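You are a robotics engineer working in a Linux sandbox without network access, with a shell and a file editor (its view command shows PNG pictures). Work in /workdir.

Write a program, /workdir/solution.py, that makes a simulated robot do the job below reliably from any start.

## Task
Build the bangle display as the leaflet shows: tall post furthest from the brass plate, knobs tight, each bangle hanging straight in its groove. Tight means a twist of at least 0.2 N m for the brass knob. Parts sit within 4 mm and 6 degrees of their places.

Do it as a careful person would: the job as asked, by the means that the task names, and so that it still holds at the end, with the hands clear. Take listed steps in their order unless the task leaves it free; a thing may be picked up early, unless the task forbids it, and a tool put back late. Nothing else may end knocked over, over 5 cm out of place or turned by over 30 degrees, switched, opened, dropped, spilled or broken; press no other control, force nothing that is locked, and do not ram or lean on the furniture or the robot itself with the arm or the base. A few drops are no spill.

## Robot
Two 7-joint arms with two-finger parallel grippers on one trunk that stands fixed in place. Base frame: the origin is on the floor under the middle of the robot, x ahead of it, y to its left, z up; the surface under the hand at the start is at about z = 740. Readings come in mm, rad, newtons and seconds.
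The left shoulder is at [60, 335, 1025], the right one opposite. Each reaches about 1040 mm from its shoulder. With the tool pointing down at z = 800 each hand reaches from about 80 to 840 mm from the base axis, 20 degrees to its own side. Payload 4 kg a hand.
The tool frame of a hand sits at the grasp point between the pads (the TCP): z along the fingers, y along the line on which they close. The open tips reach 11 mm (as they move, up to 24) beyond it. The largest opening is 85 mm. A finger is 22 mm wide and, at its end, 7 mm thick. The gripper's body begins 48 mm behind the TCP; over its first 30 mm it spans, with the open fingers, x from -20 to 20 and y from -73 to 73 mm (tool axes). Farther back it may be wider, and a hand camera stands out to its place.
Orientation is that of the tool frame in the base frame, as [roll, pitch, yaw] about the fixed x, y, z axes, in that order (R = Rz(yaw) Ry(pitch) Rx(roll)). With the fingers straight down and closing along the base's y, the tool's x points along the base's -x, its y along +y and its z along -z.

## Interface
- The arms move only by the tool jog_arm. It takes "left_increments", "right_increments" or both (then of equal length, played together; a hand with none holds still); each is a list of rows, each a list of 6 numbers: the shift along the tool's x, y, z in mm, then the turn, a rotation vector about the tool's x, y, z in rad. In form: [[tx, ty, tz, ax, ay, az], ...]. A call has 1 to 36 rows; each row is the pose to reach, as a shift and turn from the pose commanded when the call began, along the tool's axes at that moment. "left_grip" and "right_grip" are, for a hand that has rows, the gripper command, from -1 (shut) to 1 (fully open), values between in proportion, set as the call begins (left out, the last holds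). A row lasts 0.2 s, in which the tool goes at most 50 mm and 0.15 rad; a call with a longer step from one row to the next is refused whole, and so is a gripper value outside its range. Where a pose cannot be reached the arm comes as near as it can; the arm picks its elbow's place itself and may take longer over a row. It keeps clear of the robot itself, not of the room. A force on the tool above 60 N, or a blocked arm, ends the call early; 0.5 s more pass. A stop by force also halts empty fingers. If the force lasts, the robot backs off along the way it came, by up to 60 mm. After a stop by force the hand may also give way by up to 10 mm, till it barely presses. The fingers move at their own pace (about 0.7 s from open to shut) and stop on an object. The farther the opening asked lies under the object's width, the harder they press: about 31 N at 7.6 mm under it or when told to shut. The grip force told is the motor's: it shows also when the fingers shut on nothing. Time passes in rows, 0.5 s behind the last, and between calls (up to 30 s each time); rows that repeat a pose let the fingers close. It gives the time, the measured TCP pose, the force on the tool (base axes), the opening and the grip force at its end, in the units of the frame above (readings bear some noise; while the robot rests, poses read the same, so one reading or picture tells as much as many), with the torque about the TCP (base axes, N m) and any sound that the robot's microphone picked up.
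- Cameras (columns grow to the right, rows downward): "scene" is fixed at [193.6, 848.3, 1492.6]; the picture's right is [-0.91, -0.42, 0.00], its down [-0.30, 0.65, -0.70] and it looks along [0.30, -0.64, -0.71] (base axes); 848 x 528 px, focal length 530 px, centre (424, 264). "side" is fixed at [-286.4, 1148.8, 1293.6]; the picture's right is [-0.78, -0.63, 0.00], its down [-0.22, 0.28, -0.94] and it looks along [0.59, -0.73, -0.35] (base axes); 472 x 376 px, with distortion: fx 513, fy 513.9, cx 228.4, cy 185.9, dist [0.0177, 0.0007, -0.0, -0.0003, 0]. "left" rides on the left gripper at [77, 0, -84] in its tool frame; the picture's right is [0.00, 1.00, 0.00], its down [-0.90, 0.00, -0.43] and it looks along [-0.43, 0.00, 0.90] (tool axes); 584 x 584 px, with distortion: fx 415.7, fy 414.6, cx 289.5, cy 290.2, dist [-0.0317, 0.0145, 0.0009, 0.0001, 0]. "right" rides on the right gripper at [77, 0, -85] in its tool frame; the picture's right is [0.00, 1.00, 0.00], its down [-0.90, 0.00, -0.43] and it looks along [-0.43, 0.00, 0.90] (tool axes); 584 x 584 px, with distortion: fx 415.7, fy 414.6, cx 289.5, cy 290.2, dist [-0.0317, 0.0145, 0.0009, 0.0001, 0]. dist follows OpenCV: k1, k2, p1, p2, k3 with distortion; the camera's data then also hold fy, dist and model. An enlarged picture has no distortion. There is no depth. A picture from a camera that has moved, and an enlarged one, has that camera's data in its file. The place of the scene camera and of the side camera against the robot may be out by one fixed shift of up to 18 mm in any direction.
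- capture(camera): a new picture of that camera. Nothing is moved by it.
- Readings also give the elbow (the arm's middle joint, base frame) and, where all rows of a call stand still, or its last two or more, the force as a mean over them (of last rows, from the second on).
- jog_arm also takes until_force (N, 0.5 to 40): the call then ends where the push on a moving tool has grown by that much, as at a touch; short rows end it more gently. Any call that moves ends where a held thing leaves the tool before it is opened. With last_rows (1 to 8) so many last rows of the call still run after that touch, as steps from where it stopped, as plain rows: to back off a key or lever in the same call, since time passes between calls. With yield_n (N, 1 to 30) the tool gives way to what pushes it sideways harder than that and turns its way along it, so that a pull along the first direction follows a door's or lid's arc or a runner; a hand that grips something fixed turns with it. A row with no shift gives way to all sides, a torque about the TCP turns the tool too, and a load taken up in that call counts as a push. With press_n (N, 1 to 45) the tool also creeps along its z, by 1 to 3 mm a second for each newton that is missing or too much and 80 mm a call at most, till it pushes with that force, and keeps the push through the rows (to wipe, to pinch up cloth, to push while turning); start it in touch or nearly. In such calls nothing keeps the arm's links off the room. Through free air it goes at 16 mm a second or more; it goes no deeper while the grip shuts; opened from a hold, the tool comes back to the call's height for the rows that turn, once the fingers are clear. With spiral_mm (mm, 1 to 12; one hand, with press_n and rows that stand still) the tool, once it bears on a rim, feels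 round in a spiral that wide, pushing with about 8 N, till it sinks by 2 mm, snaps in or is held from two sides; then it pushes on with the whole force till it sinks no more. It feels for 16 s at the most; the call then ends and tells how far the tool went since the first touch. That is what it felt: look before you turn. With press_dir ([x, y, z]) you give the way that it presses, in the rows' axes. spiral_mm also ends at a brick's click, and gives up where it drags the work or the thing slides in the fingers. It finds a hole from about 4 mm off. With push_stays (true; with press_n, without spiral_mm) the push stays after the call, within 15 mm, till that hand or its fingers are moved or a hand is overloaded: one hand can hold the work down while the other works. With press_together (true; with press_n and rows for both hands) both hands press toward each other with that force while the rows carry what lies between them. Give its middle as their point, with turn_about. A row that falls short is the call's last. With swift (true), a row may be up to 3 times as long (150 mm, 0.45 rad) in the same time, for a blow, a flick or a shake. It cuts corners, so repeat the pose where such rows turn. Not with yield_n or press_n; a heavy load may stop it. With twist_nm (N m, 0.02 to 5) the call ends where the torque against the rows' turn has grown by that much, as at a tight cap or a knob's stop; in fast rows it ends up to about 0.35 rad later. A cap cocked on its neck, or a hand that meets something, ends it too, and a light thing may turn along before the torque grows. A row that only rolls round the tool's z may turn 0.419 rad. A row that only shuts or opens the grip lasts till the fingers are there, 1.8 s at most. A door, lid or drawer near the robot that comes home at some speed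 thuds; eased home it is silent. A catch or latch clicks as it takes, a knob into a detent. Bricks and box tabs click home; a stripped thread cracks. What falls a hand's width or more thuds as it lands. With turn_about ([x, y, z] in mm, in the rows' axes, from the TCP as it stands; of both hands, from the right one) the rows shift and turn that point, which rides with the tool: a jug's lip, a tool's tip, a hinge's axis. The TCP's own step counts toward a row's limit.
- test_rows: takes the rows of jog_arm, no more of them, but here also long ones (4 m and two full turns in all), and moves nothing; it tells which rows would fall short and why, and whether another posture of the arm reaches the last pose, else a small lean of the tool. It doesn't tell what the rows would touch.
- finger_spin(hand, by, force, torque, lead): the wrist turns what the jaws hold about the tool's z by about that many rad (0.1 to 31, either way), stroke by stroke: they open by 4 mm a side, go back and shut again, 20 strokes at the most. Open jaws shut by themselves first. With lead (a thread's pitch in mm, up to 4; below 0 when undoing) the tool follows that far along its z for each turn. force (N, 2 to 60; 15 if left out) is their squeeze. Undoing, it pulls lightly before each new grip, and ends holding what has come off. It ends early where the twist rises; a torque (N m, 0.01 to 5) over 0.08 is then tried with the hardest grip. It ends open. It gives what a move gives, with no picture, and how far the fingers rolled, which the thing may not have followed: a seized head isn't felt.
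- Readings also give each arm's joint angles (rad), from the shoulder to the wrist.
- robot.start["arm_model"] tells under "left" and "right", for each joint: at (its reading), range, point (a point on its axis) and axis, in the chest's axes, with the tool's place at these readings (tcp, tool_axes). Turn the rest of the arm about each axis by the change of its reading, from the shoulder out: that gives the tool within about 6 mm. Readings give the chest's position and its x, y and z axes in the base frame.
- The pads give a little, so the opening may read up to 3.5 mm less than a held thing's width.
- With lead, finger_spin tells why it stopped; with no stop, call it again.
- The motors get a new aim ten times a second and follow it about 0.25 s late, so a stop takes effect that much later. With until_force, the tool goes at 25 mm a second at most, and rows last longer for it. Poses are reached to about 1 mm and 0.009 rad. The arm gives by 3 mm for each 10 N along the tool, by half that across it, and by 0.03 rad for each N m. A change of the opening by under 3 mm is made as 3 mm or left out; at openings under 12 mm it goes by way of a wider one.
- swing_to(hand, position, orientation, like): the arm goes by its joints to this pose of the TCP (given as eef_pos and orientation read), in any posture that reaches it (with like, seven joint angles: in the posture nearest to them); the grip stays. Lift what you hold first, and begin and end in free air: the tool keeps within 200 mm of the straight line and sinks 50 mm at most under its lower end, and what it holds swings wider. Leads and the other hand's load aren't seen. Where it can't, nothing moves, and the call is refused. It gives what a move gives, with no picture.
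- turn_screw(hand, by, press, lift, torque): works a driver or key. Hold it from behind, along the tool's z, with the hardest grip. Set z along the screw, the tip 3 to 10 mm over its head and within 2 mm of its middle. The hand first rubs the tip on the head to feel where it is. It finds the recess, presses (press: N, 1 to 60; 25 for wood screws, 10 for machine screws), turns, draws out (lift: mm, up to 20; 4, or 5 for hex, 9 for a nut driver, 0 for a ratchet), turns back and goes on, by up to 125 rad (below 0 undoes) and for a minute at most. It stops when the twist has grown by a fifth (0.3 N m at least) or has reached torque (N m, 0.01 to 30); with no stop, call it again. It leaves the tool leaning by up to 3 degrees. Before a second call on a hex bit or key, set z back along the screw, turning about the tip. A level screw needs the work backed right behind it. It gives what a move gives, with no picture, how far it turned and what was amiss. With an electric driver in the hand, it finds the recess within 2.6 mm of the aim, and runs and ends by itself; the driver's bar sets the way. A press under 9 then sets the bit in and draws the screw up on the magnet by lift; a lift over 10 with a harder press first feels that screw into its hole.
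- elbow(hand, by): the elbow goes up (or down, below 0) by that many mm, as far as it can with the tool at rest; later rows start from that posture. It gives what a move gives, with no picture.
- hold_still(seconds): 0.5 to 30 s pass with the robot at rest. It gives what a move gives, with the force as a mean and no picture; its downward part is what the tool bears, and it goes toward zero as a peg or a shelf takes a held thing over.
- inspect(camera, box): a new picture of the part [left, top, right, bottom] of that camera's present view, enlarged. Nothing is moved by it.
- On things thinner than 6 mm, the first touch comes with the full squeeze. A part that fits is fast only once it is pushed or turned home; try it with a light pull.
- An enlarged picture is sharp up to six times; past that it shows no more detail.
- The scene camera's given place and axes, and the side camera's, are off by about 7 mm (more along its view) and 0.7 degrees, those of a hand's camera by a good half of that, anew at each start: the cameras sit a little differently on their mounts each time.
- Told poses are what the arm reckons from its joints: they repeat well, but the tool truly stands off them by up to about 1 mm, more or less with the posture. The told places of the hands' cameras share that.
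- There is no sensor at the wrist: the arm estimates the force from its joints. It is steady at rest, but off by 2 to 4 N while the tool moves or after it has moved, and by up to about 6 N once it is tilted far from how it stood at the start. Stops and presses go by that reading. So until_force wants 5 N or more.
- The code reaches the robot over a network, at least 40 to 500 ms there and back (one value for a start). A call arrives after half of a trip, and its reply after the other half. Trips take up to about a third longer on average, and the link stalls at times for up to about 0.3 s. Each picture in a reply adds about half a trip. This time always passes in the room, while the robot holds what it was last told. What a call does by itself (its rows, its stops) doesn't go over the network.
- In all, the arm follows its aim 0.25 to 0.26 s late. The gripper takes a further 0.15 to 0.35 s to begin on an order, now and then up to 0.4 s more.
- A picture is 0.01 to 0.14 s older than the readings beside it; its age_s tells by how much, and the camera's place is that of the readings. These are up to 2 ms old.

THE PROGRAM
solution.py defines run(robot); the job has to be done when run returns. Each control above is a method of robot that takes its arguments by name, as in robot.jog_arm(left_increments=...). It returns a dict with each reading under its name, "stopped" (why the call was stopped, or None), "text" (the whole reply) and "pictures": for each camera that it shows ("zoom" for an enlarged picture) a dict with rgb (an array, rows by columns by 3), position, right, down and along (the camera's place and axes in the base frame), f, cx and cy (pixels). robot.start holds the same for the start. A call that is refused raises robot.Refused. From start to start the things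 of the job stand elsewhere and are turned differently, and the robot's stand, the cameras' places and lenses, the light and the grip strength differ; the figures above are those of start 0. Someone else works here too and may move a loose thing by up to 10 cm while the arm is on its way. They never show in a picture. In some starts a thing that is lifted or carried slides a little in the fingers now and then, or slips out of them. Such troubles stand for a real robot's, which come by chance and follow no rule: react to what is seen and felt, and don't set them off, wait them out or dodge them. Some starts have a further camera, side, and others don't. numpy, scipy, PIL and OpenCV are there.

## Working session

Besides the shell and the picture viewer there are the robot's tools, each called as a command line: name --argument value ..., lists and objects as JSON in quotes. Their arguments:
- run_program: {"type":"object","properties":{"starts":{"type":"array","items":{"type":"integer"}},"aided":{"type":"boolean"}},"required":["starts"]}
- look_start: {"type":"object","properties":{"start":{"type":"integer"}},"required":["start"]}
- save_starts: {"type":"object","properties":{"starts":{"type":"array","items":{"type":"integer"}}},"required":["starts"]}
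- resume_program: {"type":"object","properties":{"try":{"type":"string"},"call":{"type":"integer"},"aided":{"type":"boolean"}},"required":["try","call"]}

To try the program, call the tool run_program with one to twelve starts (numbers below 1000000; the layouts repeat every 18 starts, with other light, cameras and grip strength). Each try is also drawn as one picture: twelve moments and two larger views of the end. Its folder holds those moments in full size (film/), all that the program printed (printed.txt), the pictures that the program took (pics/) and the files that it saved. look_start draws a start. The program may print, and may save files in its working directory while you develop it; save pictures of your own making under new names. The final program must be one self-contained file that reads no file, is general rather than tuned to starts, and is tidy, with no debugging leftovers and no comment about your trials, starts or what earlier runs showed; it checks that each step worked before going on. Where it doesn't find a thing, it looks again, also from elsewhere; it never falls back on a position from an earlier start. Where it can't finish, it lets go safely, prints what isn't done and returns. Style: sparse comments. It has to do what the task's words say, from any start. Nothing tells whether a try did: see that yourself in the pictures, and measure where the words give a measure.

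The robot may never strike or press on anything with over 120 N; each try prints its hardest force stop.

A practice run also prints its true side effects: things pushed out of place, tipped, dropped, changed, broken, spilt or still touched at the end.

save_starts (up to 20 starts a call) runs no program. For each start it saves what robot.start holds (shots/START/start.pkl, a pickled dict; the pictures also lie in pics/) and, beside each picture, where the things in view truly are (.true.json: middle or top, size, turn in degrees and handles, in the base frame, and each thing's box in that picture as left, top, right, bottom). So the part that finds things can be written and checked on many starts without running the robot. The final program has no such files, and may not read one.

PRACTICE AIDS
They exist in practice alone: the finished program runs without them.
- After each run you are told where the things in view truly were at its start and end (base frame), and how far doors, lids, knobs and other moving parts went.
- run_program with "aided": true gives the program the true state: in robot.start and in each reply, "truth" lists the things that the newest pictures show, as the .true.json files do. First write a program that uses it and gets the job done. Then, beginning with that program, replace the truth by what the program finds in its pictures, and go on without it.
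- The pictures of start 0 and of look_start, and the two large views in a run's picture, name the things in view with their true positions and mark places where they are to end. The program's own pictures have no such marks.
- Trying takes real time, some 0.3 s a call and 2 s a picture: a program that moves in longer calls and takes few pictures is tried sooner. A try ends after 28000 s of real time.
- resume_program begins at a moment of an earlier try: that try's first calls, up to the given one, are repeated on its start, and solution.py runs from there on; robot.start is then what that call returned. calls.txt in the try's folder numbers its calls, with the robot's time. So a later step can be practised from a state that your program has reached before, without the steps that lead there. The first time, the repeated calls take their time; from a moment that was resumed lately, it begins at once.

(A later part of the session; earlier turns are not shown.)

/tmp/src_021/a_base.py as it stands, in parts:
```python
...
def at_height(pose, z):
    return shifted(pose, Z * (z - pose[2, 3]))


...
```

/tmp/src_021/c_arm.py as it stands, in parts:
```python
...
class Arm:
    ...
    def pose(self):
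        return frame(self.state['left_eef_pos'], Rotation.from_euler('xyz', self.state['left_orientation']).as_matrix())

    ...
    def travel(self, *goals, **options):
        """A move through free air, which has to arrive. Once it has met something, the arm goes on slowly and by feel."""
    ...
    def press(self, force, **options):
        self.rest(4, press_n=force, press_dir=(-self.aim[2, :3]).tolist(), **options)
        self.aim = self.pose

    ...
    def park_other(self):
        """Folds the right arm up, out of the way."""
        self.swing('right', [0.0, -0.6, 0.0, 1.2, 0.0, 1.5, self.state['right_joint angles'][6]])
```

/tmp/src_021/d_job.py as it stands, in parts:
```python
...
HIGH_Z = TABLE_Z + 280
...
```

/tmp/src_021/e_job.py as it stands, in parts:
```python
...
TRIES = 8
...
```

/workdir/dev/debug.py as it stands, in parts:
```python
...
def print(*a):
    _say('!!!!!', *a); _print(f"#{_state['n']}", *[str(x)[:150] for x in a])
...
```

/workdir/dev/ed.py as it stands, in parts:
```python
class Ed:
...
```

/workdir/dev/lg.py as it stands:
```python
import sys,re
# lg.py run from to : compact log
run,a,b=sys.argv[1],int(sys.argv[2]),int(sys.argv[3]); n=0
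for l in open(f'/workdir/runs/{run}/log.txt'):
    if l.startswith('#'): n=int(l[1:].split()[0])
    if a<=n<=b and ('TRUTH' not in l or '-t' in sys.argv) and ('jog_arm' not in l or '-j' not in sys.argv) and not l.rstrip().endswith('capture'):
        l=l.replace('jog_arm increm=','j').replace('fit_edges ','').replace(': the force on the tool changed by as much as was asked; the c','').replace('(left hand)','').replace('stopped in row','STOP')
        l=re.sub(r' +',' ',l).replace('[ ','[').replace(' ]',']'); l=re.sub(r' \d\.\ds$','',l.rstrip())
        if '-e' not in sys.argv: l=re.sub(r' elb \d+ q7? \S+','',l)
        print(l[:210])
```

```bash
cd /workdir/runs; for r in 021_*; do echo -n "${r#021_start}: "; grep -h "AIM" $r/log.txt | sed 's/.*AIM //; s/ x \[.*grip/ grip/; s/ tool.*//' | uniq | tr -s ' ' | tr '\n' ';' | cut -c1-330; echo; done; cd ../dev; python3 lg.py 021_start107 80 102 | cut -c1-210
```

```text
106: bar [432.5 575.3 762.5] z [-0. 0. 10.] grip 0;bar [436.9 480.1 762.3] z [ 0. 0.1 10. ] grip 0;knob [447. 400.5 777.2] z [ 0. 0. 10.] grip 0;knob [402.4 404.5 777.7] z [-0. 0. 10.] grip 0;

107: bar [411.5 508.9 762.4] z [-0. 0. 10.] grip 0;bar [485.4 427.2 763. ] z [-0. 0.1 10. ] grip 0;knob [526.3 360.4 777.1] z [-0. -0. 10.] grip 0;knob [488.2 344.8 777.8] z [-0. -0. 10.] grip 0;

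108: bar [425.1 554.5 763.1] z [-0. -0. 10.] grip 0;bar [430.3 475.1 762.9] z [-0. 0. 10.] grip 0;knob [448.5 404.1 779.1] z [-0. -0. 10.] grip 0;knob [403.6 399.4 779. ] z [-0. -0. 10.] grip 0;

109: bar [552.7 494. 763.7] z [-0. -0. 10.] grip 0;bar [495.1 433.1 763.7] z [ 0. 0.1 10. ] grip 0;knob [466.6 361.6 780.1] z [ 0. -0. 10.] grip 0;knob [507.4 360.6 780.1] z [ 0. -0. 10.] grip 0;

110: bar [445.7 556.1 763. ] z [-0. -0.1 10. ] grip 0;bar [433.6 493.3 762.4] z [-0. 0.1 10. ] grip 0;knob [448.6 407.1 777.3] z [ 0. 0. 10.] grip 0;knob [401.4 412. 777.4] z [ 0. 0. 10.] grip 0;

111: bar [494.1 435.7 763.2] z [-0. 0.1 10. ] grip 0;bar [468.3 530.1 763.2] z [-0. 0. 10.] grip 0;knob [523.9 366. 778.3] z [ 0. -0. 10.] grip 0;knob [480.8 359.5 778.3] z [-0. 0. 10.] grip 0;

112: bar [402.1 509.7 762.6] z [ 0. -0. 10.] grip 0;bar [378.6 446.7 763. ] z [ 0. 0.1 10. ] grip 0;knob [426.3 359.5 776.6] z [ 0. 0. 10.] grip 0;knob [382.6 360.3 776.5] z [-0. 0. 10.] grip 0;

113: bar [393. 426.5 763.2] z [ 0. 0.1 10. ] grip 0;bar [392.7 606.9 759.2] z [ 4.7 8.8 -0. ] grip 1;bar [396.1 448.1 763.2] z [ 0. 0.1 10. ] grip 0;knob [412.6 368.7 778.1] z [ 0. 0. 10.] grip 0;knob [361.1 378.1 778.1] z [ 0. -0. 10.] grip 0;

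114: bar [559.2 537.7 762.4] z [-0. -0. 10.] grip 0;bar [573.9 464.9 762.3] z [-0. 0. 10.] grip 0;knob [573.1 392.9 777. ] z [-0. 0. 10.] grip 0;knob [609.7 390.7 777. ] z [-0. 0. 10.] grip 0;

115: bar [425.7 475. 762.9] z [-0. 0.1 10. ] grip 0;bar [490.3 598.1 757.4] z [-0. 0. 10.] grip 0;knob [409.5 395.7 779. ] z [-0. 0. 10.] grip 0;knob [455.9 406.7 779.1] z [-0. 0. 10.] grip 0;

116: bar [507.2 452.8 762.9] z [-0. 0. 10.] grip 0;bar [504.5 378.3 762.4] z [-0. 0. 10.] grip 0;bar [505.3 378.6 762.9] z [-0. 0. 10.] grip 0;knob [512.3 300.3 777.3] z [-0. 0. 10.] grip 0;knob [469.2 307.3 777.3] z [-0. -0. 10.] grip 0;

117: bar [478.4 552.6 762.9] z [-0. 0. 10.] grip 0;bar [482.9 472.9 763.3] z [-0. 0. 10.] grip 0;knob [509.7 404.5 779.8] z [ 0. 0. 10.] grip 0;knob [468.6 399.6 779.3] z [-0. -0. 10.] grip 0;

#80 118.8 inspect box=[49, 8, 520, 478]
 STUDY bar q 0.82 [411.5 508.9 762.4] z [-0. 0. 10.] x [9.9 1.3 0.]
 AIM bar [411.5 508.9 762.4] z [-0. 0. 10.] x [9.9 1.3 0.] grip 0 tool [411.5 508.9 774.9] [0. 0. -10.]
#81 121.0 j1 grip=0.22 -> [364.7 540.7 1010.1] yaw 326 lean 5 off [0.7 -0.2 -0.2] F [-0.7 1. -0.6] o 52.5
#82 126.0 j22 -> [411.7 508.1 885.1] yaw 187 lean 0 off [0.4 -0.8 0.2] F [0.4 -1.3 -0.2] o 52.5
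#83 127.2 j3 -> [411.4 508.4 825.1] yaw 187 lean 0 off [0. -0.5 0.2] F [0.7 0.3 -0.9] o 52.5
#84 129.7 j10 until_=7 -> [412. 508.4 774.4] yaw 187 lean 0 off [0.5 -0.5 -0.5] F [0.2 -0.3 0.] o 52.5
#85 131.6 j1 grip=-1.0 -> [412. 508.1 775.1] yaw 187 lean 0 off [0.5 -0.8 0.2] F [0.2 0. -0.4] o 40.0
#86 132.8 j3 -> [411.8 508.1 815.1] yaw 187 lean 0 off [0.3 -0.8 0.2] F [1.7 0. -2.7] o 40.0
#87 137.2 j19 -> [430.6 83.5 945.9] yaw 108 lean 1 off [-0.5 -1.2 -0.] F [-0.7 -0.7 0.8] o 40.0
 Bar q 0.79 (431.5 84.2 931.6) yaw 107.7 tilt 0.7 d [-0.1 -1. -1.6] [-0.2 0. 0.1]
 HELD [-0.3 -1. 1.8] [0.2 0. -0.1]
 Post q 0.80 (484.7 83.1 749.0) yaw -71.9 tilt 0.6 d [-0.2 0.2 -0.1] [0.2 -0.1 0.3]
#89 139.0 j5 -> [483.6 80.1 947.1] yaw 108 lean 1 off [0.1 -0.9 -0.2] F [0.2 -1.6 -1.4] o 40.0
#90 140.4 j4 until_=7 -> [483.6 80.7 929.2] yaw 108 lean 1 off [0.1 -0.3 -0.1] F [-0.1 -0.8 -2.3] o 40.0
#91 142.7 j9 until_=6 -> [483.8 79.9 896.7] yaw 108 lean 1 off [0. 0. 0.] F [-0.1 0.8 0.3] o 40.0 STOP 9
#92 159.9 j4 press_=10 press_=[0.008999878500492074, 0.0055923979357852815, 0.9999438620604181] spiral=4 -> [484.9 79.1 896.8] yaw 108 lean 1 off [1.1 -0.8 0.1] F [-2.7 0.4 8.] o 40.0 {'the left tool went since
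#93 161.0 j2 until_=6 -> [484.9 79.5 896.8] yaw 108 lean 1 off [0. 0. 0.] F [-1.7 -0.8 -1.2] o 40.0 STOP 2
#94 178.2 j4 press_=10 press_=[0.009999833334166666, 0.003592466230509851, 0.9999435471663747] spiral=6 -> [478.4 81.1 896.7] yaw 108 lean 1 off [-6.5 1.6 -0.1] F [3.5 -1.7 6.6] o 40.0 {'the left tool went sinc
#95 179.3 j2 until_=6 -> [479.1 81.2 896.6] yaw 108 lean 1 off [0. 0. 0.] F [-0.4 -0.5 -0.1] o 40.0 STOP 2
#96 181.4 j8 -> [478.9 81.1 947.5] yaw 108 lean 1 off [-0.2 -0.1 0.2] F [-1.4 0.3 -3.5] o 40.0
!!!!! the short bar: the bar does not go home
===== the short bar
#97 183.1 j5 -> [429.4 84.8 947.6] yaw 108 lean 1 off [-0.4 0.2 0.2] F [-1.1 1.3 -0.2] o 40.0
 Bar q 0.80 (430.4 85.2 928.1) yaw 108.0 tilt 1.0 d [-0.4 0. -5.2] [-0.2 -0.4 -0.2]
 HELD [0.1 -1. 7.] [0.4 -0.4 0.]
 Post q 0.88 (485.4 83.5 748.9) yaw -71.8 tilt 0.7 d [-0.2 0.8 -0.1] [0.2 0. 0.1]
#99 184.8 j5 -> [483.9 81.6 952.] yaw 108 lean 0 off [0.1 -0.1 -0.4] F [-1.2 -0.2 -2.1] o 40.0
#100 186.2 j4 until_=7 -> [483.6 81.7 933.8] yaw 108 lean 0 off [-0.2 -0. -0.6] F [-0.3 1. -2.4] o 40.0
#101 188.9 j9 until_=6 -> [483.7 81.3 896.5] yaw 108 lean 0 off [0. 0. 0.] F [-0.7 0.7 0.4] o 40.0 STOP 9
#102 190.3 j4 press_=8 press_=[0.003999989333341867, 0.0005926488138773345, 0.9999918243929382] -> [483.9 81.3 896.3] yaw 108 lean 0 off [0.2 0. -0.2] F [-1.3 0.6 7.6] o 40.0
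```

```bash
cd /workdir/runs; grep -c "spiral=" */log.txt | grep -v ":0" | tr '\n' ' '; for r in $(grep -l "spiral=" */log.txt); do echo $r; grep -B3 -A2 "spiral=4" $r | grep "^#" | sed 's/press_=\[[^]]*\]//; s/ off .* F / F /; s/ elb.*//' | cut -c1-150; done | tail -60
```

```text
010_start6/log.txt:1 012_start23/log.txt:2 014_start46/log.txt:2 015_start53/log.txt:1 017_start77/log.txt:1 017_start79/log.txt:1 018_start85/log.txt:1 020_start97/log.txt:2 021_start107/log.txt:2 #28 46.4 jog_arm increm=2 -> [429.6 155.7 920.9] yaw 80 lean 1 F [0.  1.5 2.1] o 14.0
#29 47.5 jog_arm increm=6 until_=6 -> [429.4 155.9 918. ] yaw 80 lean 1 F [-0.5  1.1  3.3] o 14.0
#30 64.7 jog_arm increm=4 press_=10 spiral=4 -> [432.5 153.2 914.2] yaw 82 lean 1 F [0.  1.  8.8] o 14.0
#31 65.8 jog_arm increm=5 until_=6 -> [432.3 152.7 913.5] yaw 82 lean 1 F [1.2 0.7 3.2] o 14.0
#32 83.0 jog_arm increm=4 press_=10 spiral=6 -> [437.2 155.2 909. ] yaw 86 lean 2 F [-1.8  0.5 10.2] o 14.0
014_start46/log.txt
#50 79.6 jog_arm increm=2 -> [ 596.4  161.  1003.8] yaw 71 lean 1 F [-1.6 -1.8 26.1] o 13.9
#51 80.7 jog_arm increm=2 -> [ 596.7  161.  1003.8] yaw 71 lean 1 F [-1.4 -1.4 24.6] o 13.9
#52 82.0 jog_arm increm=6 until_=6 -> [ 596.   160.8 1002.8] yaw 71 lean 1 F [ 0.2 -0.3 -0.4] o 13.9
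#53 99.5 jog_arm increm=4 press_=10 spiral=4 -> [595.3 160.5 998.2] yaw 72 lean 1 F [-0.1 -1.2  8.5] o 13.9
#54 100.9 jog_arm increm=5 until_=6 -> [594.8 160.9 998.1] yaw 71 lean 1 F [-0.1 -0.3  2.2] o 13.9
#55 118.2 jog_arm increm=4 press_=10 spiral=6 -> [589.9 163.3 997.1] yaw 72 lean 2 F [ 0.  -3.1  7.8] o 13.9
015_start53/log.txt
#72 151.7 jog_arm increm=2 -> [467.9  78.3 863.8] yaw 17 lean 46 F [-0.3 -0.4  0.8] o 20.0
#73 152.9 jog_arm increm=2 -> [467.8  78.3 863.8] yaw 17 lean 46 F [-0.3 -0.4  0.8] o 20.0
#74 154.4 jog_arm increm=6 until_=6 -> [466.9  77.7 861.6] yaw 17 lean 46 F [-1.   0.5 -0.8] o 20.0
#75 173.7 jog_arm increm=4 press_=10  spiral=4 -> [465.6  77.6 837.7] yaw 17 lean 47 F [ 0.3 -1.2 11. ] o 20.0
#76 175.3 jog_arm increm=4 press_=8  -> [465.9  77.8 837.7] yaw 17 lean 47 F [ 0.5 -1.4  7.4] o 20.0
#77 177.4 jog_arm increm=1 grip=-0.06 -> [465.9  78.  837.8] yaw 17 lean 47 F [-0.4 -0.5  2.1] o 40.0
017_start77/log.txt
#26 47.4 jog_arm increm=3 -> [429.6 156.4 943.4] yaw 79 lean 2 F [-0.9  0.  -0.7] o 14.0
#27 49.0 jog_arm increm=5 until_=7 -> [429.5 156.7 921.4] yaw 79 lean 2 F [-1.2  1.4  0.3] o 14.0
#28 50.8 jog_arm increm=6 until_=6 -> [429.2 156.4 901. ] yaw 79 lean 2 F [-3.   0.7  2.2] o 14.0
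#29 68.0 jog_arm increm=4 press_=10  spiral=4 -> [430.  156.7 898.9] yaw 79 lean 1 F [-2.2 -1.2  8.1] o 14.0
#30 69.4 jog_arm increm=4 press_=8  -> [430.  156.8 898.9] yaw 79 lean 2 F [-2.  -1.1  7.4] o 14.0
#31 71.2 jog_arm increm=1 grip=-0.15 -> [429.7 156.8 898.9] yaw 79 lean 2 F [-0.7 -0.1 -0.6] o 35.9
017_start79/log.txt
#155 365.4 jog_arm increm=5 until_=7 -> [534.  115.7 877.7] yaw 74 lean 45 F [-0.1  0.   2.7] o 19.9
#156 366.8 jog_arm increm=2 -> [533.9 117.  878.9] yaw 74 lean 45 F [-0.2  0.1  1.2] o 19.9
#157 368.1 jog_arm increm=6 until_=6 -> [533.5 116.9 875.9] yaw 74 lean 45 F [-1.8  0.8  3.1] o 19.9
#158 372.2 jog_arm increm=4 press_=10  spiral=4 -> [532.9 116.3 855.3] yaw 73 lean 45 F [-0.9  2.3  1.5] o 19.9
#159 373.9 jog_arm increm=4 press_=8  -> [532.8 116.  855.1] yaw 73 lean 45 F [-2.2  2.6  8.7] o 19.9
#160 375.9 jog_arm increm=1 grip=-0.22 -> [532.7 116.  855.2] yaw 73 lean 45 F [-0.8  2.2  1.4] o 33.2
018_start85/log.txt
#26 51.9 jog_arm increm=3 -> [428.  120.4 929.7] yaw 120 lean 0 F [-1.4 -0.2  0.3] o 14.0
#27 53.6 jog_arm increm=5 until_=7 -> [428.5 121.2 908.2] yaw 120 lean 0 F [ 0.  -0.9 -0.1] o 14.0
#28 55.6 jog_arm increm=6 until_=6 -> [428.5 121.3 888.6] yaw 120 lean 0 F [-1.  -1.6  0.5] o 14.0
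#29 73.0 jog_arm increm=4 press_=10  spiral=4 -> [429.7 120.9 887.3] yaw 120 lean 0 F [-0.8 -0.7  9.6] o 14.0
#30 74.2 jog_arm increm=2 until_=6 -> [429.6 121.3 887.5] yaw 120 lean 0 F [ 0.9 -0.4  1.7] o 14.0
#31 75.8 jog_arm increm=4 press_=8  -> [429.4 121.4 887.3] yaw 120 lean 0 F [-0.5  0.5  8.1] o 14.0
020_start97/log.txt
#66 144.4 jog_arm increm=5 until_=7 -> [441.6 142.5 864.9] yaw 73 lean 45 F [ 3.2  1.5 -1.5] o 20.0
#67 145.6 jog_arm increm=2 -> [441.  143.3 865.1] yaw 73 lean 45 F [ 3.4  1.3 -1.5] o 20.0
#68 147.1 jog_arm increm=6 until_=6 -> [440.9 143.4 861.1] yaw 73 lean 45 F [ 3.4  2.7 -2.5] o 20.0
#69 165.8 jog_arm increm=4 press_=10  spiral=4 -> [436.5 140.3 840.2] yaw 73 lean 46 F [2.8 3.1 7.4] o 20.0
#70 167.4 jog_arm increm=4 press_=8  -> [436.5 140.3 840.2] yaw 73 lean 46 F [2.8 3.2 7.1] o 20.0
#71 169.3 jog_arm increm=1 grip=-0.22 -> [436.5 140.3 840.3] yaw 73 lean 46 F [ 2.3  1.2 -1.8] o 32.8
#117 265.5 jog_arm increm=2 -> [530.  115.3 876.7] yaw 74 lean 45 F [ 2.4  0.6 -2.8] o 20.0
#118 266.8 jog_arm increm=2 -> [530.  115.6 875.1] yaw 74 lean 45 F [ 2.2  0.6 -2.6] o 20.0
#119 268.1 jog_arm increm=6 until_=6 -> [530.  115.4 873.4] yaw 74 lean 45 F [ 1.   0.1 -3. ] o 20.0
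#120 286.8 jog_arm increm=4 press_=10  spiral=4 -> [524.1 112.4 852.3] yaw 74 lean 46 F [10.2  3.   8.3] o 20.0
#121 288.5 jog_arm increm=4 press_=8  -> [524.1 112.5 852.3] yaw 74 lean 46 F [10.1  2.8  6.9] o 20.0
#122 290.4 jog_arm increm=1 grip=-0.22 -> [524.4 112.7 852.5] yaw 74 lean 46 F [3.5 1.5 0.3] o 32.8
021_start107/log.txt
#89 139.0 jog_arm increm=5 -> [483.6  80.1 947.1] yaw 108 lean 1 F [ 0.2 -1.6 -1.4] o 40.0
#90 140.4 jog_arm increm=4 until_=7 -> [483.6  80.7 929.2] yaw 108 lean 1 F [-0.1 -0.8 -2.3] o 40.0
#91 142.7 jog_arm increm=9 until_=6 -> [483.8  79.9 896.7] yaw 108 lean 1 F [-0.1  0.8  0.3] o 40.0
#92 159.9 jog_arm increm=4 press_=10  spiral=4 -> [484.9  79.1 896.8] yaw 108 lean 1 F [-2.7  0.4  8. ] o 40.0
#93 161.0 jog_arm increm=2 until_=6 -> [484.9  79.5 896.8] yaw 108 lean 1 F [-1.7 -0.8 -1.2] o 40.0
#94 178.2 jog_arm increm=4 press_=10  spiral=6 -> [478.4  81.1 896.7] yaw 108 lean 1 F [ 3.5 -1.7  6.6] o 40.0
```

```bash
cd /workdir/dev; python3 - <<'EOF'
from ed import Ed
e=Ed('src/e_job.py')
e('''            for feeling in ({}, {'spiral_mm': 4}, {'spiral_mm': 6}):
                if feeling:
                    arm.press(10, **feeling)
''','''            for width in (0, 4, 6):
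                if width:
                    on_rim = arm.pose[2, 3] > tool[2, 3] + depth - 6
                    arm.press(10, **({'spiral_mm': width} if on_rim else {}))
''')
EOF
cd ../runs; for r in $(grep -l "slipped" */log.txt); do grep -B2 "^!!!!!.*slipped" $r | sed 's/ off .* F / F /; s/ elb.*q [-0-9.,]*//' | cut -c1-170 | sed "s|^|${r%/*} |"; done | tail -60
```

```text
010_start6 #100 186.6 jog_arm increm=1 grip=-1.0 -> [569.9 385.8 796.9] yaw 180 lean 0 F [-1.2 -0.5  0.6] o 25.3 elb 1327 q7 0.087   
010_start6 #101 188.4 jog_arm increm=3 -> [570.1 386.3 832.5] yaw 180 lean 0 F [-1.1 -0.2 -0.1] o 0.0 elb 1344 q7 0.091 stopped in row 3 (left hand): the held thing left the tool; t
010_start6 !!!!! the short knob: it slipped out of the fingers
012_start22 #58 87.7 jog_arm increm=5 -> [380.  444.1 836.4] yaw 182 lean 0 F [ 1.2  0.6 -1.1] o 40.0   
012_start22 #59 89.0 jog_arm increm=17 -> [377.4 361.  889.8] yaw 155 lean 0 F [0.  1.  1.3] o 0.0 stopped in row 5 (left hand): the held thing left the tool; the commanded pose is n
012_start22 !!!!! the short bar: it slipped out of the fingers
012_start25 #87 160.3 jog_arm increm=1 grip=-1.0 -> [484.2 591.1 775.2] yaw 172 lean 0 F [-0.4  0.9  3.9] o 40.0   
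012_start25 #88 162.0 jog_arm increm=5 -> [484.1 590.8 835. ] yaw 172 lean 0 F [-1.9  0.9 -2.7] o 29.6 stopped in row 5 (left hand): the held thing left the tool; the commanded pose 
012_start25 !!!!! the tall bar: it slipped out of the fingers
012_start31 #159 325.9 jog_arm increm=1 grip=-1.0 -> [433.3 395.3 796.3] yaw 180 lean 0 F [-0.1  0.3  1.2] o 25.9   
012_start31 #160 327.4 jog_arm increm=3 -> [432.5 395.2 831.2] yaw 180 lean 0 F [-0.3  0.  -0.7] o 0.0 stopped in row 3 (left hand): the held thing left the tool; the commanded pose 
012_start31 !!!!! the tall knob: it slipped out of the fingers
015_start57 #41 81.1 jog_arm increm=1 grip=-1.0 -> [576.6 366.7 976.2] yaw 94 lean 0 F [ 0.7  0.5 -0.1] o 14.1   
015_start57 #42 82.7 jog_arm increm=5 -> [ 576.5  366.  1036.6] yaw 94 lean 0 F [-0.6  0.6 -1.3] o 0.0 stopped in row 5 (left hand): the held thing left the tool; the commanded pose 
015_start57 !!!!! the tall post: it slipped out of the fingers
017_start72 #744 1383.5 jog_arm increm=3 -> [415.3 460.9 817.4] yaw 259 lean 29 F [-1.1 -0.7 -1.1] o 80.6   
017_start72 #745 1387.2 jog_arm increm=28 -> [ 456.1  341.1 1089.1] yaw 269 lean 8 F [-0.5 -0.2 -0.8] o 44.1 stopped in row 14 (left hand): the held thing left the tool; the commande
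017_start72 !!!!! the red bangle at the right: it slipped out of the fingers
017_start73 #39 71.0 jog_arm increm=1 grip=-1.0 -> [564.8 351.4 974.4] yaw 84 lean 0 F [-0.2  0.5  1.4] o 14.0   
017_start73 #40 72.5 jog_arm increm=6 -> [ 564.5  350.7 1030.9] yaw 84 lean 0 F [ 0.7  1.  -2.3] o 5.6 stopped in row 5 (left hand): the held thing left the tool; the commanded pose 
017_start73 !!!!! the tall post: it slipped out of the fingers
017_start77 #437 861.8 jog_arm increm=1 grip=-1.0 -> [379.5 567.2 769.7] yaw 315 lean 0 F [-0.5  1.7 -0.1] o 24.3   
017_start77 #438 862.9 jog_arm increm=3 -> [379.  567.  809.7] yaw 315 lean 0 F [0.2 0.6 0.7] o 0.0 stopped in row 3 (left hand): the held thing left the tool; the commanded pose is 
017_start77 !!!!! the short knob: it slipped out of the fingers
017_start77 --
017_start77 #462 905.6 jog_arm increm=3 -> [387.3 557.6 804.8] yaw 271 lean 46 F [-2.3  1.1 -1.9] o 24.8   
017_start77 #463 917.6 jog_arm increm=34 -> [387.3 457.5 890.4] yaw 148 lean 18 F [-1.8  1.  -0.5] o 0.0 stopped in row 29 (left hand): the held thing left the tool; the commanded po
017_start77 !!!!! the short knob: it slipped out of the fingers
017_start77 --
017_start77 #573 1149.0 jog_arm increm=3 -> [384.9 567.7 805.1] yaw 240 lean 0 F [-2.4  1.6 -1.8] o 25.9   
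017_start77 #574 1152.4 jog_arm increm=20 -> [420.  304.5 965.7] yaw 270 lean 1 F [-0.6  2.   0.1] o 0.0 stopped in row 13 (left hand): the held thing left the tool; the commanded po
017_start77 !!!!! the short knob: it slipped out of the fingers
017_start80 #45 101.6 jog_arm increm=1 grip=-1.0 -> [426.  191.3 765.1] yaw 170 lean 0 F [-0.7 -1.3  1.6] o 20.1   
017_start80 #46 103.0 jog_arm increm=3 -> [425.9 191.6 805.4] yaw 170 lean 0 F [-0.7  0.2  0.1] o 0.0 stopped in row 3 (left hand): the held thing left the tool; the commanded pose i
017_start80 !!!!! the short post: it slipped out of the fingers
021_start116 #130 203.5 jog_arm increm=1 grip=-1.0 -> [503.  379.  774.4] yaw 174 lean 0 F [ 0.5  0.8 -0.4] o 40.0   
021_start116 #131 204.8 jog_arm increm=3 -> [503.2 378.8 814. ] yaw 174 lean 0 F [ 1.3  0.9 -0.8] o 29.6 stopped in row 3 (left hand): the held thing left the tool; the commanded pose
021_start116 !!!!! the tall bar: it slipped out of the fingers
```

```bash
cd /workdir/dev; grep -l Traceback ../runs/01[6-9]*/log.txt ../runs/02*/log.txt; python3 - <<'EOF'
from ed import Ed
c=Ed('src/c_arm.py')
c('''    """A step that did not work out; it uses up `weight` of the step's tries."""
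    weight = 1
''','''    """A step that did not work out."""
''')
c('''    """A part that is nowhere on the table."""
    weight = 4
''','''    """A part that is nowhere to be seen on the table."""
''')
e=Ed('src/e_job.py')
e('''        """Tells how many of the step's tries were used up."""''','''        """Tells how many of the step's tries were used up; a fit that breaks down on a poor picture counts as one."""''')
e('''        except Trouble as trouble:
            print(f'{step.name}: {trouble}')
            return trouble.weight''','''        except (Trouble, ValueError, cv2.error) as trouble:
            print(f'{step.name}: {trouble}')
            return TRIES // 2 if isinstance(trouble, Missing) else 1''')
e("        self.arm.park_other()\n        while True:","        while True:")
d=Ed('src/d_job.py')
d("        arm = self.arm\n        arm.travel(at_height(arm.pose, max(arm.pose[2, 3], HIGH_Z + 50)))","        arm = self.arm\n        arm.park_other()\n        arm.travel(at_height(arm.pose, max(arm.pose[2, 3], HIGH_Z + 50)))")
EOF
python3 mock.py 3 2>&1 | tail -3; cd ..; cp -r src /tmp/src_022; python3 dev/build.py
```

```text
3 The display is built.
   robot 776s cpu 4s [ 313.9 -266.   776.5] [ 629.1  528.  1140. ]
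2092 lines
```

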